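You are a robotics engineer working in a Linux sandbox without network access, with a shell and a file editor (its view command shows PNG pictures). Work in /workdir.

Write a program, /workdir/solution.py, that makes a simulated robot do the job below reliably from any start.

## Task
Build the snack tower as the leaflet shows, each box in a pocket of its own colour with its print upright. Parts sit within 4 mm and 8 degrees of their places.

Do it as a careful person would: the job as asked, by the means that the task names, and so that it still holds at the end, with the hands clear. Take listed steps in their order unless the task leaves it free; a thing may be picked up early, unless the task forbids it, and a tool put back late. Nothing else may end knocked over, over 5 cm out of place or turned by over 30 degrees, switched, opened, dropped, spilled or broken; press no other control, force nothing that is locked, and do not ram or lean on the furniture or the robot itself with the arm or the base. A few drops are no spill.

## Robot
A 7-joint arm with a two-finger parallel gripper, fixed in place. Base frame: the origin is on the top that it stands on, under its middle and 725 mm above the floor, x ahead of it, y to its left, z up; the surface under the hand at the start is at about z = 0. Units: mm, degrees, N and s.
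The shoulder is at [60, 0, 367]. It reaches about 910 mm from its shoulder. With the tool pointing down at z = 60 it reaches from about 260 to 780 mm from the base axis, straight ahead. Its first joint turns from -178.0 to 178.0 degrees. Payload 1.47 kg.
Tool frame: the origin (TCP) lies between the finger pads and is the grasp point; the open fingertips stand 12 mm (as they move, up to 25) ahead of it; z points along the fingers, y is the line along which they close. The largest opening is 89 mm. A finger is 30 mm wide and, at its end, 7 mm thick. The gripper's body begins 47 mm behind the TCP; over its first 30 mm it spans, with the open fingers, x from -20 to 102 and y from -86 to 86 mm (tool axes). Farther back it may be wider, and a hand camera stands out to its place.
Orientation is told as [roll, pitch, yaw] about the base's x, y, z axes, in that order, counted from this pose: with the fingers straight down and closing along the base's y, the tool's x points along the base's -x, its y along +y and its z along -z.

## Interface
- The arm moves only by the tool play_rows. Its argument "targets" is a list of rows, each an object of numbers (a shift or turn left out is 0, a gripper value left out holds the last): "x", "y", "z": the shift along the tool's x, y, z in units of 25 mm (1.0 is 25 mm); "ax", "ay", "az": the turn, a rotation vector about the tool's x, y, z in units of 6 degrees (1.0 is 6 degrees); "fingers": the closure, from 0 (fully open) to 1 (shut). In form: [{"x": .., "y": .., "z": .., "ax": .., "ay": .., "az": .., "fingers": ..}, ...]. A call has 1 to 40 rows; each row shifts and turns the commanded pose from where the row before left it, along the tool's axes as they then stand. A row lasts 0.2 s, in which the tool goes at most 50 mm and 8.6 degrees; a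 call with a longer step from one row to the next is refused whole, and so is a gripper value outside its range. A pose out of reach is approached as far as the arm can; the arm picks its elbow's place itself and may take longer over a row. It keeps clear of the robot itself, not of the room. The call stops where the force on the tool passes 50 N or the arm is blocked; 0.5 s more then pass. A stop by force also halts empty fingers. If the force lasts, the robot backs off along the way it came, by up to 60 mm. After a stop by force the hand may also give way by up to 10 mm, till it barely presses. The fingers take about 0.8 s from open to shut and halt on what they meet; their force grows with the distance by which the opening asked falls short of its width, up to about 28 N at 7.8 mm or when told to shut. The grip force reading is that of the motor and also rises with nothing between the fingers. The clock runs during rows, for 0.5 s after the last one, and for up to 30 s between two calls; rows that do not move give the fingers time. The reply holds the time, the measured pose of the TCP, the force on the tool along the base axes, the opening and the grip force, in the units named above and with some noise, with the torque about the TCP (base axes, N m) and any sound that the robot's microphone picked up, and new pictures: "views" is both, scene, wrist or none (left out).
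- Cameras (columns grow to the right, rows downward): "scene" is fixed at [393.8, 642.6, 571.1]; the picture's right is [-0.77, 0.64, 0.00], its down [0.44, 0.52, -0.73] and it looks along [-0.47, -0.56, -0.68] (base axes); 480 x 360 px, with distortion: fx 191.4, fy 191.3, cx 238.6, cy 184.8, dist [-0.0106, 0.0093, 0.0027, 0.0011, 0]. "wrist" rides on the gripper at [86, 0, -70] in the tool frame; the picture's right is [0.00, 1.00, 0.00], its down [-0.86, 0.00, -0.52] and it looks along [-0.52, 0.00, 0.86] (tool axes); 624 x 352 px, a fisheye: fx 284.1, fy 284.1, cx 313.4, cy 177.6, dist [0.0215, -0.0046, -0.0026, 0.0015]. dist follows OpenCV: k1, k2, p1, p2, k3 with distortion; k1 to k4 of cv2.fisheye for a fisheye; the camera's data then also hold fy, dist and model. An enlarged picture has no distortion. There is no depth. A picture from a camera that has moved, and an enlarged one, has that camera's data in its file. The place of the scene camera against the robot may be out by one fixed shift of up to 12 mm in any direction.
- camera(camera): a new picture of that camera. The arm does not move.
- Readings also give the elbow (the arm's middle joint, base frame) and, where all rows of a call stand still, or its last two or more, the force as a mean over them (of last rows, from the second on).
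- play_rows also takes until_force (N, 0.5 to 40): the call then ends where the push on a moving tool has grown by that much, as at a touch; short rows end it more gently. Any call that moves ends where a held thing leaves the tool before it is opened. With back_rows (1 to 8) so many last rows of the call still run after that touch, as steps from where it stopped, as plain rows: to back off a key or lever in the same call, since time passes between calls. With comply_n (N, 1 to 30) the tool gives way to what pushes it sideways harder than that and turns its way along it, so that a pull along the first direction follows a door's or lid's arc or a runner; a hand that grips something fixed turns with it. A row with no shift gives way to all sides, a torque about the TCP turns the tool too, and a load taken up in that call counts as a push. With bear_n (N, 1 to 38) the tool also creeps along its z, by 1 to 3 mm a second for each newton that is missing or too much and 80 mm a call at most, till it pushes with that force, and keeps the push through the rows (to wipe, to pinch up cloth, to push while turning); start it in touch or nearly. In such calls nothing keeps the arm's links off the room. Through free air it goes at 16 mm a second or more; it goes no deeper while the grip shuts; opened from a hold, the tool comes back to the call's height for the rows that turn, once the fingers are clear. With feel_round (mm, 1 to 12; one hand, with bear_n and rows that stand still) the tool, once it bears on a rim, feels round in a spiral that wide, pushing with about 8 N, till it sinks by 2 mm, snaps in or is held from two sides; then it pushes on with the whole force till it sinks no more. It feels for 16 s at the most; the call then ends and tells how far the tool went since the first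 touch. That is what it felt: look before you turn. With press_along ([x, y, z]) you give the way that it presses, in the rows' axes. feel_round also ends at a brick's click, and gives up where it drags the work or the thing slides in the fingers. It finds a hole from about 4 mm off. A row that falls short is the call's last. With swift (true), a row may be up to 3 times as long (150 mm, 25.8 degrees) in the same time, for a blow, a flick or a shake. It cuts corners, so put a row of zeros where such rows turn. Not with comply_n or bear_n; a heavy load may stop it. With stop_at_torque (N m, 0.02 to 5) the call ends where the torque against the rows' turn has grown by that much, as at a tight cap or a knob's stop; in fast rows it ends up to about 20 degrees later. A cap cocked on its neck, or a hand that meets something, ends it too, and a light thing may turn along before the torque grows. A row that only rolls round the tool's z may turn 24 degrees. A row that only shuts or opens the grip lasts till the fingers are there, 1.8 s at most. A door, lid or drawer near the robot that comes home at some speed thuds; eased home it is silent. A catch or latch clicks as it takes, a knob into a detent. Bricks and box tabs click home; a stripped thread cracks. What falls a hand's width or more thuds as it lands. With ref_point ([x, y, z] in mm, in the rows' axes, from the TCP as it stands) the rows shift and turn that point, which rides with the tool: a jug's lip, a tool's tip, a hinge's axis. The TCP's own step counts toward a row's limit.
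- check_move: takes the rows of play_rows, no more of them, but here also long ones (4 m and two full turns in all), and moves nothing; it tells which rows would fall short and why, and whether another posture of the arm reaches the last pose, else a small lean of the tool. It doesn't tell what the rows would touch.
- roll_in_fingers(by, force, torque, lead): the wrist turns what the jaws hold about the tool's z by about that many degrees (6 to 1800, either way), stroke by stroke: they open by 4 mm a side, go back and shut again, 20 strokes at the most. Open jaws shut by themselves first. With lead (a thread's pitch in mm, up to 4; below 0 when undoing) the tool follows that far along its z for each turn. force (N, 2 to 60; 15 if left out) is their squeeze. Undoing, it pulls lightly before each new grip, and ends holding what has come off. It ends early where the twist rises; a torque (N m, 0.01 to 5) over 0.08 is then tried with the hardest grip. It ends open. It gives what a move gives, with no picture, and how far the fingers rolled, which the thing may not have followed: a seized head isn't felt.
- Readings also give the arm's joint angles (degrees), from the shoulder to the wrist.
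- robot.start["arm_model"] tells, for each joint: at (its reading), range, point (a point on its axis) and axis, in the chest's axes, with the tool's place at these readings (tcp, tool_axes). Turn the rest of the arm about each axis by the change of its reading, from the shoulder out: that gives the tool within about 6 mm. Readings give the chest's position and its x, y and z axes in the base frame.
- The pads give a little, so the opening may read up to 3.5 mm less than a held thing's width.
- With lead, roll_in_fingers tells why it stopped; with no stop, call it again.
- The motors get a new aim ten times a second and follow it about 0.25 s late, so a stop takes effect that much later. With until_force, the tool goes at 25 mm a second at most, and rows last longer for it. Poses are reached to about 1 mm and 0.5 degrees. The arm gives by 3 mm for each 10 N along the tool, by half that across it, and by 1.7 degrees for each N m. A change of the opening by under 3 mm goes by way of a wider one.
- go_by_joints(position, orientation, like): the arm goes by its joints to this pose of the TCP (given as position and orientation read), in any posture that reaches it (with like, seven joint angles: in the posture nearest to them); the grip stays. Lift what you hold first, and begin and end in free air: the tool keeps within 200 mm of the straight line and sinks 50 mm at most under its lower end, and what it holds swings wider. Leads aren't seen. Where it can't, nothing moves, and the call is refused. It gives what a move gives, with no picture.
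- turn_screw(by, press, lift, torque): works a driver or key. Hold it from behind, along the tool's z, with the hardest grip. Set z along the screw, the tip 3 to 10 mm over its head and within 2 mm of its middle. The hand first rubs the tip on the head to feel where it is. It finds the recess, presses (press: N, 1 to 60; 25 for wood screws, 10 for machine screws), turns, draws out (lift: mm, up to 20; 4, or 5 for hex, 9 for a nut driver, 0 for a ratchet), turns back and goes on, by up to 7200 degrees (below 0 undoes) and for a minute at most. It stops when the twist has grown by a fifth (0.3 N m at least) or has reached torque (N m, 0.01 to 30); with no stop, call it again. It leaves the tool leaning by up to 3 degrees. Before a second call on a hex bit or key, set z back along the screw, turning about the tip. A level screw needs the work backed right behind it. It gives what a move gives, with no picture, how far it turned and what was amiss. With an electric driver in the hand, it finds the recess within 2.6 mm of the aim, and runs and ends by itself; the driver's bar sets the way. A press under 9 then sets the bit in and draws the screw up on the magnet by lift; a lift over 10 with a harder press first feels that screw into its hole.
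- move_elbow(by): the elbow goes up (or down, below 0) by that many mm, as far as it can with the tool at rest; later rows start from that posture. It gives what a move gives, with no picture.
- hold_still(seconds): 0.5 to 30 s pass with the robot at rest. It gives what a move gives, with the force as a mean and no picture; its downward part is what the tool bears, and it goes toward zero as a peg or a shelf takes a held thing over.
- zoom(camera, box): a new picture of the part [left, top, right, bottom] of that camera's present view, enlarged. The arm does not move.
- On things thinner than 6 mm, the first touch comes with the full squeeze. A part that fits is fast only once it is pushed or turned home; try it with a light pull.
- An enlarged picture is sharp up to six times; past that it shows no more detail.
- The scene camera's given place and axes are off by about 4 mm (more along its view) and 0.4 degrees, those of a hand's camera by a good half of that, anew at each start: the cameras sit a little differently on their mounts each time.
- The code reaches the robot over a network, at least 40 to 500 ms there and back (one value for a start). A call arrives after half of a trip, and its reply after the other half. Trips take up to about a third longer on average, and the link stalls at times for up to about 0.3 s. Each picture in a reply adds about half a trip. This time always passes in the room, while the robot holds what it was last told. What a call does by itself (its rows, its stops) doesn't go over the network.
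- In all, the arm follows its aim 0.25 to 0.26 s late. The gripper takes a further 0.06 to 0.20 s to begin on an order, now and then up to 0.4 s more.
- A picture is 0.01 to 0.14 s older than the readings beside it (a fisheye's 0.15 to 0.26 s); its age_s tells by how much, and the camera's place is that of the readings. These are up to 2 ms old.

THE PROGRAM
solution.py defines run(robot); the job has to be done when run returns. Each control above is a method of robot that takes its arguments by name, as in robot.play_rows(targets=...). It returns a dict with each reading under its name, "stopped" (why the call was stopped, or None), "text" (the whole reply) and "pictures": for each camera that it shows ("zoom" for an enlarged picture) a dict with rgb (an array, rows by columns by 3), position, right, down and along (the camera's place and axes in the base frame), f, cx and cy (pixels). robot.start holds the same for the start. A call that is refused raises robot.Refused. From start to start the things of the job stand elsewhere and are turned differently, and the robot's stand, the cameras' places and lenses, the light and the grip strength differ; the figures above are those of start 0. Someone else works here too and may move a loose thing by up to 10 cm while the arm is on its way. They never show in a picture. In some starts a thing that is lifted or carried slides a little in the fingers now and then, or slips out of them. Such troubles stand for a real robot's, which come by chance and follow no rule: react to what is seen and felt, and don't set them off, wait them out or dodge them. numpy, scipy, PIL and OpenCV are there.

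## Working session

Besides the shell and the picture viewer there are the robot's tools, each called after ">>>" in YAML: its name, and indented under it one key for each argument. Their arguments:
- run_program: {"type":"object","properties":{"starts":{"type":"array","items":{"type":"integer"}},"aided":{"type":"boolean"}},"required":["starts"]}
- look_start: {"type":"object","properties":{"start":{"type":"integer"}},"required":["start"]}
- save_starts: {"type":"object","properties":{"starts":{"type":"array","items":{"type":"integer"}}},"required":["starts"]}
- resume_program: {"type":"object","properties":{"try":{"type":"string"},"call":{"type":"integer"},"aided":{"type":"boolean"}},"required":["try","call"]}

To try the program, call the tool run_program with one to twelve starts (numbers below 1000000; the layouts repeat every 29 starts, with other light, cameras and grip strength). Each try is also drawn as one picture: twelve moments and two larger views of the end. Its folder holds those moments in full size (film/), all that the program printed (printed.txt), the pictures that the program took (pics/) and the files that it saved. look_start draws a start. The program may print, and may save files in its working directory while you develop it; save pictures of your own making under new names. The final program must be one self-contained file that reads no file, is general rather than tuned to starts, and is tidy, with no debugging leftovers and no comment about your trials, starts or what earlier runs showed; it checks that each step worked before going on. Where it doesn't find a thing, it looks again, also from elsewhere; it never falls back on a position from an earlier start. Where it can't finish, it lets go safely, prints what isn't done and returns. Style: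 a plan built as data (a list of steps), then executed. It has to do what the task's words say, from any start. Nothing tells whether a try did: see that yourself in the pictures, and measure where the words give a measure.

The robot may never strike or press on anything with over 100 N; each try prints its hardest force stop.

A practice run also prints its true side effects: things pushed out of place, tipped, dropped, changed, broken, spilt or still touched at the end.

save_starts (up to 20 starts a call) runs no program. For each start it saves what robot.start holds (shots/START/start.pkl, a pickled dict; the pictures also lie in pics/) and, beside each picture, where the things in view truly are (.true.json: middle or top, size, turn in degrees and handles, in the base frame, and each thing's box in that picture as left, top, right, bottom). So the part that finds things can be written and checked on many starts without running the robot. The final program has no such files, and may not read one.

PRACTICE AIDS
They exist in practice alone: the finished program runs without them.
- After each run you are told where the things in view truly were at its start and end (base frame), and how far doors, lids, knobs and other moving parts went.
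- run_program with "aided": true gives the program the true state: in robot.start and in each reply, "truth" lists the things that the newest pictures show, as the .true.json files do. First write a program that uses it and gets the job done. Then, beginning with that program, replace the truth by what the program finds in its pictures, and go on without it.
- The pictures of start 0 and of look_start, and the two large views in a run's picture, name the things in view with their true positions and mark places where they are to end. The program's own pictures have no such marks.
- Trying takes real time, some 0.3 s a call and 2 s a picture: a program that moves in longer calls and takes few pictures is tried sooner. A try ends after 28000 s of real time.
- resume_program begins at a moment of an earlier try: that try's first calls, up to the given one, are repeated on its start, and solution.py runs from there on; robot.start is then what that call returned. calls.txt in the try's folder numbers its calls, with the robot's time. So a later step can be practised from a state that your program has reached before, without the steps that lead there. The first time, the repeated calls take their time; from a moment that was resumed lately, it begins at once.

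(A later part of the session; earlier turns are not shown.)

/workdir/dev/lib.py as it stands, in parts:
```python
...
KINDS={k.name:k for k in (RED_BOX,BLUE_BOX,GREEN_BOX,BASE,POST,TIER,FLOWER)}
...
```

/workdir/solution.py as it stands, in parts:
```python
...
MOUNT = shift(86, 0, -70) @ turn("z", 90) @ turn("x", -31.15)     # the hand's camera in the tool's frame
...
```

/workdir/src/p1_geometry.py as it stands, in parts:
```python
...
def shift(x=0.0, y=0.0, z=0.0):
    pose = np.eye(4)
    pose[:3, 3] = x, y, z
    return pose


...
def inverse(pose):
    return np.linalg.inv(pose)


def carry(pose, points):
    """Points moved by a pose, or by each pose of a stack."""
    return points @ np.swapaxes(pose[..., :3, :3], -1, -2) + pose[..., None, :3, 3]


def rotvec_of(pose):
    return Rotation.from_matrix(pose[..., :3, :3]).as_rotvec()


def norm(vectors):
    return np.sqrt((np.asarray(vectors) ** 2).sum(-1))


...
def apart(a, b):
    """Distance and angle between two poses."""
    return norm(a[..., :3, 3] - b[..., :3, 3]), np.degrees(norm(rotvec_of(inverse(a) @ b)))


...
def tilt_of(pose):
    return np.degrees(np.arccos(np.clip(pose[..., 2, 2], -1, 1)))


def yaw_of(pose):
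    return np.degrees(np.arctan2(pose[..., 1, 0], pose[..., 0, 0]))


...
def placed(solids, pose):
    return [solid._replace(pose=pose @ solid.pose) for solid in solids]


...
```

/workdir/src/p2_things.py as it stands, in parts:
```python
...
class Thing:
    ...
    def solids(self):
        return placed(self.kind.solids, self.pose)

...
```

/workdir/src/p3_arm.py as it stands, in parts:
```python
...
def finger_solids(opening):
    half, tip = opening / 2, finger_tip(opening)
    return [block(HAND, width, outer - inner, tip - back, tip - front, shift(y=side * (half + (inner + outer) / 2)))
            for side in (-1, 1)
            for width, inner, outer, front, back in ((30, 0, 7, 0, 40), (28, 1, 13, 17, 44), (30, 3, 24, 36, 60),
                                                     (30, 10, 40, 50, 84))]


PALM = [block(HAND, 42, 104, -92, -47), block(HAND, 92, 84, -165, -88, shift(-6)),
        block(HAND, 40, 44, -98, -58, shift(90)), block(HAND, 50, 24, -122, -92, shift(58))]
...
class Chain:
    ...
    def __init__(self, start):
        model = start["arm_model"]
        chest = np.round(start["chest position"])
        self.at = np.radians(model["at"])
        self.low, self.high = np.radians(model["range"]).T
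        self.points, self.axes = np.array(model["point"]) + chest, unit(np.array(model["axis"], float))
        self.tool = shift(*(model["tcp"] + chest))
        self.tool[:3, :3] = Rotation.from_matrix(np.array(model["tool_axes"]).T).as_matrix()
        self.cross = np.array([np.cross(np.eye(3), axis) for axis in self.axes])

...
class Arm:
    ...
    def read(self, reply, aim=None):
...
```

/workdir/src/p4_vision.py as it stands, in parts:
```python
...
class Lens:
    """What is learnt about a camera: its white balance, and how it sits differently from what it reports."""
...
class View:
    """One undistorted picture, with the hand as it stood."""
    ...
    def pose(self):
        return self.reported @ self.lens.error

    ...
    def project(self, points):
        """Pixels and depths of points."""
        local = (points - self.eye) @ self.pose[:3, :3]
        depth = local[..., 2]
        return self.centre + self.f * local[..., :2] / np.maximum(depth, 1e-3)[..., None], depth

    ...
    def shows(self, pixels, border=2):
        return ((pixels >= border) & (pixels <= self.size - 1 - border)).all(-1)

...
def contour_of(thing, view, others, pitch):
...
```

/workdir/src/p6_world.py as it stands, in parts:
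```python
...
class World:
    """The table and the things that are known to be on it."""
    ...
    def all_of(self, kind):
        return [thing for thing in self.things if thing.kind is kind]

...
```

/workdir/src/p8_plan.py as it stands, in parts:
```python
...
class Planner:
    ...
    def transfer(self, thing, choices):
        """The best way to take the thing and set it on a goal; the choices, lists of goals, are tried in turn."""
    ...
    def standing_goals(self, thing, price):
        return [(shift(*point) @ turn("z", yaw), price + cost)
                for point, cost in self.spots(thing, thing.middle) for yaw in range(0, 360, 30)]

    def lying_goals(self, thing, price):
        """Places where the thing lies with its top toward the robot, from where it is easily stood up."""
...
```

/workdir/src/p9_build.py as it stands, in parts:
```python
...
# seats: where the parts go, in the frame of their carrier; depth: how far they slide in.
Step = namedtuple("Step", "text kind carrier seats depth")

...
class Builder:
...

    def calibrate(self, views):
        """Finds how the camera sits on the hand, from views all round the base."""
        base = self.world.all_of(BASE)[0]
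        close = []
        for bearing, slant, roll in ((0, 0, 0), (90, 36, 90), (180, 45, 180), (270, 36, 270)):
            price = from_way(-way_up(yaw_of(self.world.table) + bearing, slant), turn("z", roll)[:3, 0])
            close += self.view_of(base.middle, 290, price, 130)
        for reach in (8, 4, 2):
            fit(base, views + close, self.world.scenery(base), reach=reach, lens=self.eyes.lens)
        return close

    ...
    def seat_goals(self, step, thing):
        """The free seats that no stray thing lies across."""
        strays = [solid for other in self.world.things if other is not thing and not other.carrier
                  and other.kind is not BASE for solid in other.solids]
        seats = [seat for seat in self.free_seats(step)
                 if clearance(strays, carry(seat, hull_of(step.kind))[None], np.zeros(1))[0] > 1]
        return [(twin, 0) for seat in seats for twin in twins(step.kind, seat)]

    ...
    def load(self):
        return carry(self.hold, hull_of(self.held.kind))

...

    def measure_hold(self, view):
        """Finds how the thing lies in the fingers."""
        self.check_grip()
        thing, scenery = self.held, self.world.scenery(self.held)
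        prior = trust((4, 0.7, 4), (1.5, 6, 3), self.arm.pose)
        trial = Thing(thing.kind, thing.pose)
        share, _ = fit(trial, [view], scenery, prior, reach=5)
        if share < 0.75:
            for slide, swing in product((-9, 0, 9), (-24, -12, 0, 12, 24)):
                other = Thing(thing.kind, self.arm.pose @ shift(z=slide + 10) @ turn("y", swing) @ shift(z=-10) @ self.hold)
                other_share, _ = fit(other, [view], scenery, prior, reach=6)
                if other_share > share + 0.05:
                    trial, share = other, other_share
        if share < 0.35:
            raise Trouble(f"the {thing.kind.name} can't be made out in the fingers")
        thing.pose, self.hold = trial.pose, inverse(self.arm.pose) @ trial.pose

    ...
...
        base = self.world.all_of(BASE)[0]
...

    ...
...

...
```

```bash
            tool = goal_of() @ inverse(self.hold)
            if hand_gaps(self.world.obstacles(self.held), tool[None], self.held_width + SPARE / 2)[0] < 0:
                raise Trouble("the hand has no room, as the part lies in it")
            rise = self.arm.pose[2, 3] - tool[2, 3]
            level = shift(z=max(rise, height)) @ tool
            settled = rise < height + 12 and within(level, self.arm.pose, 3, 2.5)
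            if rise > height + 12:
                self.go(level, "lining up", pitch=15)
                self.go(shift(z=height + 6) @ tool, "lowering", pitch=10, until_force=5)
            else:
                self.go(shift(z=height) @ tool, "lining up", pitch=10)
            if settled:
                break
        self.arm.settle(shift(z=height) @ tool)
        return tool

    def lower(self, tool, beyond):
        """Lowers the held thing gently till it touches or is down; returns how far short it stopped."""
        way = tool[:3, 3] - self.arm.pose[:3, 3]
        self.arm.line(shift(z=way[2] - beyond) @ self.arm.aim, pitch=2, until_force=3)
        self.check_grip()
        return self.arm.pose[2, 3] - tool[2, 3]

    def let_go(self):
        arm, thing = self.arm, self.held
        thing.pose, self.held = arm.pose @ self.hold, None
        arm.fingers(self.held_width + SPARE)
        back = self.planner.way_out(arm.q, -arm.pose[:3, 2], 50, self.world.obstacles(), arm.opening)
        distance = 60 if back is None else apart(arm.chain.forward(back[None])[0][0], arm.pose)[0]
        self.go(arm.aim @ shift(z=-distance), "drawing back", pitch=12)

    def insert(self, step, goal):
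        """Puts the held thing into its seat, and looks whether it sits there."""
        thing, carrier = self.held, self.world.all_of(step.carrier)[0]
        seat = inverse(carrier.pose) @ goal
        for nudge in (shift(), shift(), shift(1.5), shift(-1.5), shift(0, 1.5), shift(0, -1.5)):
            tool = self.hold_over(lambda: carrier.pose @ seat @ nudge, step.depth + 4, step)
            if self.lower(tool, 1.0) < 2.5:
                break
            self.go(shift(z=step.depth + 10 + tool[2, 3] - self.arm.pose[2, 3]) @ self.arm.aim, "backing out", pitch=10)
        else:
            raise Trouble(f"the {thing.kind.name} doesn't go in")
        self.let_go()
        view = self.eyes.shoot()
        thing.pose = carrier.pose @ seat
        self.follow_tower(step, view)
        if not (self.world.track(thing, view, trust((2, 2, 1), 3)) and self.sits(thing, carrier.pose @ seat)):
            raise self.lost(thing, "doesn't seem to sit right")
        thing.carrier = carrier

    def set_down(self, goal):
        thing = self.held
        self.lower(self.hold_over(lambda: goal, 8), 2.0)
        self.let_go()
        thing.pose, thing.leans = self.world.laid_down(thing), False

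    def put_away(self):
        """Frees the hand: sets what it holds on a free place, or else lowers it where it is."""
        thing = self.held
        try:
            self.lift()
            grasp = Grasps(inverse(self.hold)[None], np.array([self.held_width]), np.zeros(1))
            goals = self.planner.standing_goals(thing, 0) + self.planner.lying_goals(thing, 3)
            move = self.planner.cheapest(thing, grasp, goals, widely=True) if goals else None
            if move:
                self.arm.travel(self.airspace(), move.to_set, self.load())
                self.set_down(move.goal)
        except Missing:
            raise
        except Trouble as trouble:
            print(f"  {trouble}")
        if self.held:
            self.check_grip()
            self.arm.line(shift(z=-lowest(thing.solids) - 3) @ self.arm.aim, pitch=4, until_force=3)
            self.let_go()
            raise self.lost(thing, "had to be let go")

    # ------------------------------------------------------------ the steps

    def next_part(self, step):
        """A stray thing that lies on the tower, else the step's loose part that is easiest to get at."""
        base = self.world.all_of(BASE)[0]
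        loose = [thing for thing in self.world.things if thing.kind in GRIPS and not thing.carrier]
        on_tower = [thing for thing in loose if norm((thing.middle - base.middle)[:2]) < 95]
        parts = on_tower or [thing for thing in loose if thing.kind is step.kind]
        return min(parts, key=lambda thing: (thing.failures, tilt_of(thing.pose) > 20, -self.room_round(thing)), default=None)

    def room_round(self, thing):
        others = [solid for other in self.world.things if other is not thing and other.kind in GRIPS for solid in other.solids]
        return clearance(others, thing.middle[None, None], np.zeros(1), 100)[0]

    def advance(self, step):
        """Moves one part: into its seat if that can be done, else to where it is better placed for that."""
        if BASE in self.world.missing():
            return self.search_everywhere(BASE)
        thing = self.next_part(step)
        if thing is None:
            return self.search_everywhere(step.kind)
        thing.failures += 1
        self.examine(thing)
        seats = self.seat_goals(step, thing) if thing.kind is step.kind else []
        move = self.planner.transfer(thing, [seats, self.planner.standing_goals(thing, 5), self.planner.lying_goals(thing, 10)])
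        if move is None:
            raise Trouble(f"the {thing.kind.name} can't be taken")
        self.take(thing, move)
        self.arm.travel(self.airspace(), move.to_set, self.load())
        if any(move.goal is seat for seat, _ in seats):
            self.insert(step, move.goal)
        else:
            self.set_down(move.goal)
            thing.failures = 0

    def recover(self, trouble):
        """Gets the hand free and the picture of the table true again."""
        for _ in range(3):
            print(f"  {trouble}")
            try:
                if self.held:
                    self.put_away()
                if isinstance(trouble, Missing):
                    self.search_near(trouble.place)
                return
            except Trouble as further:
                trouble = further

    def unfinished(self):
        return [step for step in PLAN if sum(bool(thing.carrier) for thing in self.world.all_of(step.kind)) < len(step.seats)]

    def build(self):
        """Works on the first unfinished step till none is left or one has failed too often."""
        turns_left = {step.text: 2 * len(step.seats) + MISHAPS for step in PLAN}
        while self.unfinished():
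            step = self.unfinished()[0]
            turns_left[step.text] -= 1
            if turns_left[step.text] < 0:
                return
            try:
                self.advance(step)
            except Trouble as trouble:
                self.recover(trouble)


class Missing(Trouble):
    """A thing isn't where it should be."""

    def __init__(self, text, place):
        super().__init__(text)
        self.place = place


def run(robot):
    builder = Builder(robot)
    try:
        builder.get_to_know_the_table()
    except Trouble as trouble:
        print(f"Nothing is built: {trouble}.")
        return
    builder.build()
    for step in PLAN:
        print(f"{'NOT DONE' if step in builder.unfinished() else 'done'}: {step.text}")
E
sed -i 's/^        self.leans = False .*/&\n        self.failures = 0       # attempts to move it that came to nothing/' src/p2_things.py
sed -i 's/print(f"{.NOT DONE. if step in builder.unfinished() else .done.}: {step.text}")/print(("NOT DONE: " if any(step is left for left in builder.unfinished()) else "done: ") + step.text)/' src/p9_build.py
cat > /tmp/a.py <<'E'
exec(open('/workdir/dev/lib.py').read())
class R: pass
r=R(); r.start=pickle.load(open('shots/0/start.pkl','rb')); arm=Arm(r)
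D=load_data('runs/008_start0/data.pkl'); views=D['first']+D['survey']; W=World(D['table']); D['lens'].gains=white_balance(views,W.table)
D['lens'].error=pickle.load(open('/tmp/lens.pkl','rb'))[0]
t=time.time(); W.discover_all(views); print(time.time()-t, compare(W.things,truth(0)),[th.kind.name for th in W.things if th.leans])
for th in W.things:
    if th.kind in BOXES: print(th.kind.name[:4],round(float(tilt_of(th.pose))),round(W.print_side(th),3),end=' | ')
for k in GRIPS: t=time.time(); print(k.name,len(grasps_of(k).poses),len(hull_of(k)),round(time.time()-t,2))
for th in W.things: th.views=[]
pickle.dump([(th.kind.name,th.pose) for th in W.things]+[('table',W.table)],open('/tmp/w0.pkl','wb'))
E
OMP_NUM_THREADS=1 python3 /tmp/a.py
```

```text
/dev/vda        252G  1.5G   80G   2% /
58.839810371398926 ['red wafer box [323.  58.  48.] d=[-1.44  1.68  0.  ] tilt 0/0 dyaw 6.6'] ['upper tier', 'centre post']
red  0 0.097 | red  0 0.107 | red  0 0.103 | red  90 0.061 | blue 0 0.151 | blue 0 0.129 | blue 0 0.133 | blue 0 0.048 | gree 0 0.06 | gree 0 0.074 | gree 90 -0.189 | gree 0 0.171 | red wafer box 840 110 0.06
blue wafer box 840 110 0.06
green mint box 838 74 0.05
centre post 912 113 0.05
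upper tier 528 571 0.08
flower topper 456 72 0.04
```

```bash
cd /workdir; cat > dev/log.py <<'E'


# ======== development logging only
import pickle, traceback, os
_L = open('log.txt', 'w'); _S = dict(n=0, truth=None, pending=None, B=None, t0=time.time())
def _log(*a):
    B = _S['B']; print(f"[{B.arm.reply['clock']:.0f}s v{_S['n']}]", *a, file=_L, flush=True)
def _r(x, n=1): return np.round(np.asarray(x, float), n).tolist()
def _err(th):
    T = [t for t in (_S['truth'] or []) if t['name'] == th.kind.name]
    if not T: return ''
    t = min(T, key=lambda t: norm(np.array(t['centre']) - th.middle)); per = 360 / th.kind.fold
    return f" ERR{_r(th.middle - t['centre'])} tilt{float(tilt_of(th.pose)):.1f}/{t['tilt']} yaw{(yaw_of(th.pose) - t['yaw'] + per / 2) % per - per / 2:.1f}"
def _desc(th): return f"{th.kind.name[:6]}{_r(th.middle, 0)}t{float(tilt_of(th.pose)):.0f}{'L' if th.leans else ''}"
def _flush():
    if _S['pending'] is None: return
    n, v = _S['pending']; _S['pending'] = None; W = _S['B'].world
    im = np.clip(v.raw[..., ::-1] * 1.3, 0, 255).astype(np.uint8).copy()
    if W:
        for th in W.things:
            px, d = v.project(th.middle)
            if d < 0 or not v.shows(px, -200) or th.kind in FIXTURES: continue
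            P = carry(th.pose, contour_of(th, v, W.solids(th), float(max(1, 4 * d / v.f))).points); uv, d = v.project(P)
            for u in uv[(d > 5) & v.shows(uv, 0)]: im[int(round(u[1])), int(round(u[0]))] = (0, 255, 255)
    cv2.putText(im, str(n), (4, 20), 0, .7, (0, 255, 255), 2); cv2.imwrite(f'v{n:03d}.jpg', im, [1, 88])
class _Robot:
    def __init__(s, r): s.r = r; s.start = r.start; s.Refused = r.Refused
    def __getattr__(s, name):
        def call(**k):
            _flush(); out = getattr(s.r, name)(**k)
            if name == 'zoom': _S['truth'] = out.get('truth')
            elif out.get('stopped') and _S['B']: _log('  STOP', name, out['stopped'][:110], _r(out['force']), _r(out['position']))
            return out
        return call
def _wrap(cls, name, after, before=None):
    f = getattr(cls, name)
    def g(self, *a, **k):
        t = time.process_time(); pre = before(self, *a) if before else None
        out = f(self, *a, **k); _S['dt'] = time.process_time() - t; _S['pre'] = pre; after(self, out, *a); return out
    setattr(cls, name, g)
def _state():
    B = _S['B']; W = B.world
    return dict(table=W.table, things=[(t.kind.name, t.pose, t.leans, W.things.index(t.carrier) if t.carrier in W.things else None) for t in W.things], gains=B.eyes.lens.gains, error=B.eyes.lens.error, q=B.arm.q, width=B.arm.width, hold=B.hold, held=W.things.index(B.held) if B.held in W.things else None) if W else {}
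_views = []
def _shot(self, v, *a):
    _S['n'] += 1; _S['pending'] = (_S['n'], v)
    p = v.reported
    pickle.dump(dict(rgb=cv2.imencode('.jpg', v.raw, [1, 97, cv2.IMWRITE_JPEG_SAMPLING_FACTOR, cv2.IMWRITE_JPEG_SAMPLING_FACTOR_444])[1], position=p[:3, 3], right=p[:3, 0], down=p[:3, 1], along=p[:3, 2], f=v.f, cx=v.centre[0], cy=v.centre[1], truth=_S['truth'], tool=self.arm.pose, width=self.arm.width, state=_state()), open(f"p{_S['n']:03d}.pkl", 'wb'))
_wrap(Eyes, 'shoot', _shot)
_fit = fit
def fit(*a, **k):
    _S['fit'] = _fit(*a, **k); return _S['fit']
_wrap(World, 'discover', lambda s, o, kind, *a: _log('discover', kind.name, _desc(s.last.thing) if o else 'FAIL ' + _desc(s.last.thing), _r(s.last[1:], 2), f"{_S['dt']:.1f}s"))
_wrap(World, 'track', lambda s, o, th, *a: _log('  track', _desc(th), o, _r(_S['fit'], 2), 'moved', _r(apart(_S['pre'], th.pose)), _err(th)), lambda s, th, *a: th.pose.copy())
_wrap(World, 'print_side', lambda s, o, *a: _log('  print', _r(o, 3)))
_wrap(World, 'forget', lambda s, o, th: _log('forget', _desc(th)))
_wrap(Builder, 'calibrate', lambda s, o, *a: _log('lens', _r(s.eyes.lens.error[:3, 3], 2), _r(np.degrees(rotvec_of(s.eyes.lens.error)), 2), _r(s.eyes.lens.gains, 2), _r(_S['fit'], 2), 'table', _r(s.world.table[:2, 3]), _r(yaw_of(s.world.table))))
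def _mv(s, m, th, *a):
    if m is None: return _log('PLAN none', _desc(th), f"{_S['dt']:.1f}s")
    _log('PLAN', _desc(th), f"cost {m.cost:.1f} w{m.width:.0f} lean {180 - tilt_of(th.pose @ m.grasp):.0f}/{180 - tilt_of(m.goal @ m.grasp):.0f} to {_r(m.goal[:3, 3], 0)} t{float(tilt_of(m.goal)):.0f} {_S['dt']:.1f}s")
_wrap(Planner, 'transfer', _mv)
def _mh(s, o, v):
    d = s.hold @ shift(z=s.held.kind.half[2]); p = _S['pre'] @ shift(z=s.held.kind.half[2])
    _log('  hold', _r(_S['fit'], 2), 'd', _r(d[:3, 3] - p[:3, 3]), _r(np.degrees(rotvec_of(d @ inverse(p)))), 'w', s.arm.width, _err(s.held))
_wrap(Builder, 'measure_hold', _mh, lambda s, v: s.hold.copy())
_wrap(Builder, 'lower', lambda s, o, tool, *a: _log('  lower short', _r(o), 'off', _r(s.arm.pose[:2, 3] - tool[:2, 3]), 'F', _r(s.arm.reply['force'])))
_rec = Builder.recover
def _recover(s, trouble): _log('TROUBLE', trouble); return _rec(s, trouble)
Builder.recover = _recover
_init = Builder.__init__
def _binit(s, robot): _init(s, robot); _S['B'] = s
Builder.__init__ = _binit
_run = run
def run(robot):
    try: _run(_Robot(robot))
    except Exception:
        _L.write(traceback.format_exc()); raise
    finally:
        _flush(); _log('END real', round(time.time() - _S['t0']), 'cpu', round(time.process_time())); pickle.dump(_state(), open('end.pkl', 'wb'))
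E
cat >> dev/lib.py <<'E'
KINDS.update({k.name:k for k in FIXTURES}); ALLKINDS=dict(KINDS)
for k in FIXTURES: del KINDS[k.name]
def world_from(st):
    W=World(st['table']); W.things=[Thing(ALLKINDS[n],p) for n,p,*_ in st['things']]
    for th,(n,p,l,c) in zip(W.things,st['things']): th.leans=l; th.carrier=None if c is None else W.things[c]
    return W
def load_p(run,n,lens=None):
    p=pickle.load(open(f'{run}/p{n:03d}.pkl','rb')); p['rgb']=cv2.imdecode(p['rgb'],1); st=p['state']
    if lens is None:
        lens=Lens()
        if st: lens.gains,lens.error=st['gains'],st['error']
    v=View(p,lens); v.hand=placed(finger_solids(p['width'])+PALM[:1],v.reported@inverse(MOUNT)); v.state=st; v.truth=p['truth']; v.tool=p['tool']; return v
class FakeRobot:
    def __init__(s,n): s.start=pickle.load(open(f'/workdir/shots/{n%29}/start.pkl','rb'))
E
cat > dev/v.py <<'E'
# usage: v.py run n n n ... -> /tmp/m.png
import sys,cv2,numpy as np,glob
run=sys.argv[1]; ns=[]
for a in sys.argv[2:]:
    if '/' in a or 'start' in a: run=a
    elif '-' in a: x,y=map(int,a.split('-')); ns+=[(run,n) for n in range(x,y+1)]
    else: ns.append((run,int(a)))
ims=[cv2.imread(glob.glob(f'/workdir/runs/*{r}')[-1]+f'/v{n:03d}.jpg') for r,n in ns]
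cols=min(len(ims),3 if len(ims)<=6 else 4); s=520 if cols<=3 else 400
ims=[cv2.resize(i,(s,s),interpolation=cv2.INTER_AREA) for i in ims]
M=np.zeros((-(-len(ims)//cols)*s,cols*s,3),np.uint8)
for k,i in enumerate(ims): M[k//cols*s:k//cols*s+s,k%cols*s:k%cols*s+s]=i
cv2.imwrite('/tmp/m.png',M)
E
cat > /tmp/a.py <<'E'
exec(open('/workdir/dev/lib.py').read())
B=Builder(FakeRobot(0)); L=pickle.load(open('/tmp/w0.pkl','rb'))
B.world=W=world_from(dict(table=L[-1][1],things=[(n,p,False,None) for n,p in L[:-1]])); B.planner=P=Planner(B.arm,W)
while B.unfinished():
    step=B.unfinished()[0]; th=B.next_part(step); t=time.time(); seats=B.seat_goals(step,th)
    m=P.transfer(th,[seats,P.standing_goals(th,5),P.lying_goals(th,10)])
    if m is None: print('none',th.kind.name,th.middle); break
    direct=any(m.goal is s for s,_ in seats)
    print(th.kind.name,th.middle,f"cost {m.cost:.1f} w{m.width:.0f} lean {180 - tilt_of(th.pose @ m.grasp):.0f}/{180 - tilt_of(m.goal @ m.grasp):.0f}",m.grasp[:3,3],direct,round(time.time()-t,1))
    th.pose=m.goal
    if direct: th.carrier=W.all_of(step.carrier)[0]
E
sed -i 's/^Step = namedtuple("Step", "text kind carrier seats depth")/Step = namedtuple("Step", "text kind carrier seats depth")/' src/p9_build.py; OMP_NUM_THREADS=1 python3 /tmp/a.py
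```

```text
centre post [577.28  66.95  50.16] cost 0.4 w42 lean 15/15 [-1.26  2.19 75.44] True 0.2
red wafer box [ 135.21 -288.4    40.  ] cost 1.5 w40 lean 0/0 [ 0.    0.   57.99] True 0.5
red wafer box [315.09 -13.7   48.  ] cost 2.5 w40 lean 0/0 [ 0.    0.   83.99] True 0.6
red wafer box [321.56  59.68  48.  ] cost 2.5 w40 lean 30/30 [ -0.   -11.99  86.77] True 0.5
none red wafer box [252.68 309.66  20.  ]
```

```bash
cd /workdir; ls; cat build.sh; wc -l src/*.py dev/*.py; cat src/p1*.py src/p2*.py
```

```text
__pycache__
build.sh
dev
pics
runs
shots
solution.py
src
start0
summ.py
summ.txt
#!/bin/bash
cd /workdir; cat src/p*.py "$@" > solution.py; python3 -m py_compile solution.py
   261 src/p1_geometry.py
   111 src/p2_things.py
   263 src/p3_arm.py
   185 src/p4_vision.py
   214 src/p5_find.py
   170 src/p6_world.py
    76 src/p7_eyes.py
   175 src/p8_plan.py
   419 src/p9_build.py
    20 dev/collect.py
    31 dev/collect2.py
    18 dev/colstat.py
    17 dev/det.py
    86 dev/dims.py
    36 dev/kin0.py
    65 dev/lib.py
    79 dev/log.py
    16 dev/mont.py
    45 dev/motion0.py
    10 dev/t1.py
    13 dev/v.py
  2310 total
"""Builds the snack tower.

The program keeps a model of the table and of everything on it, fitted to
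pictures from the hand's camera. PLAN lists the leaflet's steps. Each step
finds its part, plans a grasp that also suits the part's seat, measures how
the part lies in the fingers, puts it in, and looks whether it sits there.
Units: mm, N; angles are in degrees except joint angles, which are radians.
"""
import time
from collections import namedtuple
from dataclasses import dataclass
from functools import lru_cache
from itertools import product

import cv2
import numpy as np
from scipy import ndimage
from scipy.spatial.transform import Rotation

# ---------------------------------------------------------------- geometry

UP = np.array([0.0, 0.0, 1.0])


def shift(x=0.0, y=0.0, z=0.0):
    pose = np.eye(4)
    pose[:3, 3] = x, y, z
    return pose


def twist(rotvec, offset=(0, 0, 0)):
    """The pose with this rotation vector (radians) and this origin."""
    pose = shift(*offset)
    pose[:3, :3] = cv2.Rodrigues(np.asarray(rotvec, float))[0]
    return pose


def turn(axis, degrees):
    return twist(np.radians(degrees) * np.eye(3)["xyz".index(axis)])


def inverse(pose):
    return np.linalg.inv(pose)


def carry(pose, points):
    """Points moved by a pose, or by each pose of a stack."""
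    return points @ np.swapaxes(pose[..., :3, :3], -1, -2) + pose[..., None, :3, 3]


def rotvec_of(pose):
    return Rotation.from_matrix(pose[..., :3, :3]).as_rotvec()


def norm(vectors):
    return np.sqrt((np.asarray(vectors) ** 2).sum(-1))


def unit(vectors):
    return vectors / (norm(vectors)[..., None] + 1e-12)


def apart(a, b):
    """Distance and angle between two poses."""
    return norm(a[..., :3, 3] - b[..., :3, 3]), np.degrees(norm(rotvec_of(inverse(a) @ b)))


def within(a, b, mm, degrees):
    distance, angle = apart(a, b)
    return distance < mm and angle < degrees


def between(a, b, share):
    pose = a @ twist(rotvec_of(inverse(a) @ b) * share)
    pose[:3, 3] = a[:3, 3] + share * (b[:3, 3] - a[:3, 3])
    return pose


def tilt_of(pose):
    return np.degrees(np.arccos(np.clip(pose[..., 2, 2], -1, 1)))


def yaw_of(pose):
    return np.degrees(np.arctan2(pose[..., 1, 0], pose[..., 0, 0]))


def steps(low, high, pitch):
    """Evenly spread values from low to high, at most a pitch apart."""
    return np.linspace(low, high, int(np.ceil((high - low) / pitch - 1e-6)) + 1)


def lattice(*axes):
    return np.stack(np.meshgrid(*axes, indexing="ij"), -1).reshape(-1, len(axes))


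# A block or an elliptic cylinder round its z axis; bore is the half size of a hole along z.
Solid = namedtuple("Solid", "pose half bore round colour")


def block(colour, width, depth, z0, z1, at=np.eye(4), bore=(0, 0), is_round=False):
    return Solid(at @ shift(z=(z0 + z1) / 2), np.array([width, depth, z1 - z0]) / 2,
                 np.array(bore) / 2, is_round, colour)


def cylinder(colour, diameter, z0, z1, at=np.eye(4), bore=0):
    return block(colour, diameter, diameter, z0, z1, at, (bore, bore), True)


def placed(solids, pose):
    return [solid._replace(pose=pose @ solid.pose) for solid in solids]


def outline_distance(solid, half, x, y):
    if solid.round:
        return (np.hypot(x / half[0], y / half[1]) - 1) * min(half[:2])
    x, y = np.abs(x) - half[0], np.abs(y) - half[1]
    return np.hypot(np.maximum(x, 0), np.maximum(y, 0)) + np.minimum(np.maximum(x, y), 0)


def distance_to(solid, points):
    local = (points - solid.pose[:3, 3]) @ solid.pose[:3, :3]
    x, y, z = local[..., 0], local[..., 1], np.abs(local[..., 2]) - solid.half[2]
    side = outline_distance(solid, solid.half, x, y)
    if solid.bore[0]:
        side = np.maximum(side, -outline_distance(solid, solid.bore, x, y))
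    return np.hypot(np.maximum(side, 0), np.maximum(z, 0)) + np.minimum(np.maximum(side, z), 0)


def clearance(solids, centres, radii, enough=40.0):
    """For each set of spheres (centres: sets x spheres x 3), its least gap to the solids."""
    gaps = np.full(len(centres), float(enough))
    if len(centres):
        low, high = centres.min(1), centres.max(1)
        middle, spread = (low + high) / 2, norm(high - low) / 2 + radii.max()
        for solid in solids:
            near = np.flatnonzero(distance_to(solid, middle) - spread < gaps)
            if len(near):
                gaps[near] = np.minimum(gaps[near], (distance_to(solid, centres[near]) - radii).min(1))
    return gaps


def slab_span(start, way, half):
    way = np.where(np.abs(way) < 1e-9, 1e-9, way)
    a, b = (-half - start) / way, (half - start) / way
    return np.minimum(a, b), np.maximum(a, b)


def outline_span(solid, half, start, ways):
    if not solid.round:
        (x0, x1), (y0, y1) = (slab_span(start[k], ways[:, k], half[k]) for k in (0, 1))
        return np.maximum(x0, y0), np.minimum(x1, y1)
    start, ways = start[:2] / half[:2], ways[:, :2] / half[:2]
    a, b = (ways ** 2).sum(1) + 1e-15, ways @ start
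    square = b * b - a * (start @ start - 1)
    root = np.sign(square) * np.sqrt(np.abs(square))
    return (-b - root) / a, (-b + root) / a


def cast(solids, origin, ways):
    """How far each ray goes and which solid it meets first (-1: none)."""
    depth, index = np.full(len(ways), np.inf), np.full(len(ways), -1)
    for k, solid in enumerate(solids):
        offset = solid.pose[:3, 3] - origin
        radius, far = norm(solid.half), norm(offset)
        cone = np.sqrt(far ** 2 - radius ** 2) if far > radius else -np.inf
        rays = np.flatnonzero(ways @ offset > cone)
        if not len(rays):
            continue
        start, local = -offset @ solid.pose[:3, :3], ways[rays] @ solid.pose[:3, :3]
        (a, b), (z0, z1) = outline_span(solid, solid.half, start, local), slab_span(start[2], local[:, 2], solid.half[2])
        a, b = np.maximum(a, z0), np.minimum(b, z1)
        if solid.bore[0]:
            c, d = outline_span(solid, solid.bore, start, local)
            a = np.where((c < a) & (a < d), d, a)
        hit = (a < b) & (a > 0) & (a < depth[rays])
        depth[rays[hit]], index[rays[hit]] = a[hit], k
    return depth, index


def edges_of(solid, eye, pitch):
    """Points along a solid's edges, as seen from the eye, and the edges' directions there."""
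    points, tangents = [], []

    def line(a, b):
        a, b = np.array(a), np.array(b)
        count = max(1, int(norm(b - a) / pitch))
        points.append(a + np.outer((np.arange(count) + 0.5) / count, b - a))
        tangents.append(np.tile(unit(b - a), (count, 1)))

    top = solid.half[2]
    for half in [solid.half[:2]] + [solid.bore] * bool(solid.bore[0]):
        if solid.round:
            angle = np.linspace(0, 2 * np.pi, max(8, int(np.pi * half.sum() / pitch)), endpoint=False)
            for z in (-top, top):
                points.append(np.c_[half[0] * np.cos(angle), half[1] * np.sin(angle), 0 * angle + z])
                tangents.append(unit(np.c_[-half[0] * np.sin(angle), half[1] * np.cos(angle), 0 * angle]))
            seen = ((eye - solid.pose[:3, 3]) @ solid.pose[:3, :3])[:2] / half
            spread = np.arccos(min(1.0, 1 / (norm(seen) + 1e-9)))
            uprights = [half * (np.cos(a), np.sin(a)) for a in np.arctan2(seen[1], seen[0]) + np.array([-spread, spread])]
        else:
            uprights = [half * sign for sign in ((1, 1), (-1, 1), (-1, -1), (1, -1))]
            for z, k in product((-top, top), range(4)):
                line((*uprights[k - 1], z), (*uprights[k], z))
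        for corner in uprights:
            line((*corner, -top), (*corner, top))
    return carry(solid.pose, np.vstack(points)), np.vstack(tangents) @ solid.pose[:3, :3].T


def skin_of(solid, pitch):
    """Patches that cover a solid: their middles, and their normals scaled by their areas."""
    def middles(half):
        count = int(np.ceil(2 * half / pitch))
        return ((np.arange(count) + 0.5) / count * 2 - 1) * half

    points, faces, top = [], [], solid.half[2]
    for half, outward in [(solid.half[:2], 1)] + [(solid.bore, -1)] * bool(solid.bore[0]):
        if solid.round:
            angle = np.linspace(0, 2 * np.pi, max(6, int(np.pi * half.sum() / pitch)), endpoint=False)
            corners = half * np.c_[np.cos(angle), np.sin(angle)]
        else:
            ends = half * np.array([(1, 1), (-1, 1), (-1, -1), (1, -1)])
            corners = np.vstack([np.linspace(a, b, int(np.ceil(norm(b - a) / pitch)), endpoint=False)
                                 for a, b in zip(ends, np.roll(ends, -1, 0))])
        sides, zero = np.roll(corners, -1, 0) - corners, np.zeros(len(corners))
        levels = middles(top)
        for z in levels:
            points.append(np.c_[corners + sides / 2, zero + z])
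            faces.append(np.c_[sides[:, 1], -sides[:, 0], zero] * outward * 2 * top / len(levels))
    if solid.bore[0]:
        lid = (corners + sides / 2) * (1 + solid.half[:2] / solid.bore) / 2
    else:
        lid = lattice(middles(solid.half[0]), middles(solid.half[1]))
        lid = lid[outline_distance(solid, solid.half, *lid.T) < 0]
    area = (np.pi if solid.round else 4) * (solid.half[:2].prod() - solid.bore.prod())
    for side in (-1, 1):
        points.append(np.c_[lid, np.full(len(lid), side * top)])
        faces.append(np.tile(side * area / len(lid) * UP, (len(lid), 1)))
    return carry(solid.pose, np.vstack(points)), np.vstack(faces) @ solid.pose[:3, :3].T


def lowest(solids):
    """The height of the solids' lowest point."""
    def drop(solid):
        reach = np.abs(solid.pose[2, :3]) * solid.half
        return reach[2] + (norm(reach[:2]) if solid.round else reach[:2].sum())
    return min(solid.pose[2, 3] - drop(solid) for solid in solids)


def spheres_of(solids):
    """Spheres that fill the solids, each a little larger than would just fit."""
    centres, radii = [], []
    for solid in solids:
        radius = solid.half.min()
        inner = lattice(*(steps(radius - h, h - radius, 1.5 * radius) for h in solid.half))
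        if solid.round:
            inner[:, :2] /= np.maximum(1, norm(inner[:, :2] / np.maximum(solid.half[:2] - radius, 1e-6)))[:, None]
        centres.append(carry(solid.pose, inner))
        radii.append(np.full(len(inner), 1.1 * radius))
    return np.vstack(centres), np.concatenate(radii)


# ---------------------------------------------------------------- the things

DARK, WHITE, TAN, RED, BLUE, GREEN, PINK, PURPLE, HAND = range(9)


@dataclass(eq=False)
class Kind:
    name: str
    colour: int
    solids: list        # its shape, in a frame whose z is up when it stands
    half: np.ndarray    # half its overall size
    fold: int           # so many turns about its z look alike
    rests: list         # the ways in which it lies still, upright first


UPRIGHT = [np.eye(4)]
ROUNDING = 1.4       # of the boxes' edges
BOARD_TOP = 8.0
BASE_FLOOR, TIER_FLOOR = 12.0, 8.0
SHOULDER = 84.0      # from the post's foot to where the tier rests
STEM_SEAT = 28.0     # from the tier's underside to the bottom of the hole in its hub


def pocket_pose(angle, radius):
    return turn("z", angle) @ shift(radius) @ turn("z", 90)


BASE_POCKETS = [pocket_pose(45 * k, 68.2) for k in range(8)]
TIER_POCKETS = [pocket_pose(90 * k, 51.1) for k in range(4)]


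def box_kind(name, colour, width, height):
    return Kind(name, colour, [block(colour, width, 18, 0, height)], np.array([width, 18, height]) / 2, 2,
                UPRIGHT + [turn("x", 90), turn("y", 90)])


RED_BOX = box_kind("red wafer box", RED, 40, 80)
BLUE_BOX = box_kind("blue wafer box", BLUE, 40, 80)
GREEN_BOX = box_kind("green mint box", GREEN, 36, 56)
BOXES = (RED_BOX, BLUE_BOX, GREEN_BOX)

BASE = Kind("tower base", PINK,
            [cylinder(PINK, 182.4, 11.5, 38, bore=176.7), cylinder(TAN, 200, 0, 11.5),
             block(WHITE, 37, 37, 11.5, 29.6, bore=(27.8, 27.8))]
            + [block((RED, BLUE)[k % 2], 48, 25.8, 11.5, 33.6, at, (42.8, 20.4)) for k, at in enumerate(BASE_POCKETS)],
            np.array([100, 100, 19.0]), 4, UPRIGHT)
POST = Kind("centre post", WHITE,
            [cylinder(WHITE, 42, 20.4, 84.3), block(WHITE, 24, 24, 0, 20.4), block(WHITE, 18, 18, 84.3, 97)],
            np.array([21, 21, 50.0]), 4, UPRIGHT + [turn("x", 90) @ turn("z", roll) for roll in (0, 30, 60)])
TIER = Kind("upper tier", PINK,
            [cylinder(PINK, 143.6, 7.5, 28, bore=138), cylinder(TAN, 150, 0, 7.5), cylinder(WHITE, 40, 7.5, 58, bore=7)]
            + [block(GREEN, 43.8, 25.9, 7.5, 24.2, at, (38.4, 20.2)) for at in TIER_POCKETS],
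            np.array([75, 75, 29.0]), 4, UPRIGHT)
FLOWER = Kind("flower topper", PURPLE,
              [block(PURPLE, 34, 19.7, -1.5, 1.5, turn("z", 60 * k) @ shift(15, 0, 56) @ turn("y", -42), is_round=True)
               for k in range(6)] + [cylinder(GREEN, 5.8, 0, 52), cylinder(TAN, 15.6, 54, 61.6)],
              np.array([29, 26, 35.0]), 6, UPRIGHT + [turn("x", 70), turn("x", 180)])
LEAFLET = Kind("leaflet", WHITE,
               [block(WHITE, 297, 420, -3, 0, shift(-96, 0, 2) @ turn("y", -62) @ shift(148.5)),
                block(WHITE, 190, 420, 0, 3), block(HAND, 60, 300, 3, 200, shift(55))],
               np.array([96, 210, 132.0]), 1, UPRIGHT)


def board_kind(name, fittings):
    return Kind(name, TAN, [block(TAN, 260, 270, 0, BOARD_TOP)] + fittings, np.array([130, 135, 10.0]), 1, UPRIGHT)


WAFER_BOARD = board_kind("wafer board", [
    block(TAN, *size, BOARD_TOP, 20, shift(x, y), np.subtract(size, 8))
    for x, y in lattice([-86, 0, 86], [-88, 0, 88]) for size in [(36, 52) if x * y < 0 else (30, 52)]])
MINT_BOARD = board_kind("mint board", [block(TAN, 30, 48, BOARD_TOP, 20, shift(-93, y), (22, 40)) for y in (-102, -34, 34, 102)]
                        + [cylinder(TAN, 20, BOARD_TOP, 34, shift(40, 92), 7)])

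# The table's frame has its x toward the back wall. A second wall stands at its right end,
# and a bench with other work on it adjoins its left end.
TABLE_HALF = np.array([400.0, 625.0])
ROOM = [block(DARK, 4000, 4000, -200, 0),
        block(WHITE, 400, 4000, 0, 1600, shift(595)), block(WHITE, 4000, 400, 0, 1600, shift(0, -820)),
        block(HAND, 700, 600, 0, 90, shift(50, 985)), block(HAND, 300, 600, 0, 290, shift(290, 1100))]


class Thing:
    def __init__(self, kind, pose):
        self.kind, self.pose = kind, pose
        self.carrier = None     # the part of the tower that it sits in
        self.views = []         # pictures that show it where it is
        self.leans = False      # it doesn't lie flat on the ground
        self.failures = 0       # attempts to move it that came to nothing

    @property
    def solids(self):
        return placed(self.kind.solids, self.pose)

    @property
    def middle(self):
        return (self.pose @ shift(z=self.kind.half[2]))[:3, 3]


def twins(kind, pose):
    """All the poses in which the thing looks as it does in this one."""
    return [pose @ turn("z", 360 * k / kind.fold) for k in range(kind.fold)]


def nearest_twin(kind, pose, like):
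    return min(twins(kind, pose), key=lambda twin: apart(twin, like)[1])


def end_for_end(kind, pose):
    return pose @ shift(z=2 * kind.half[2]) @ turn("y", 180)
```

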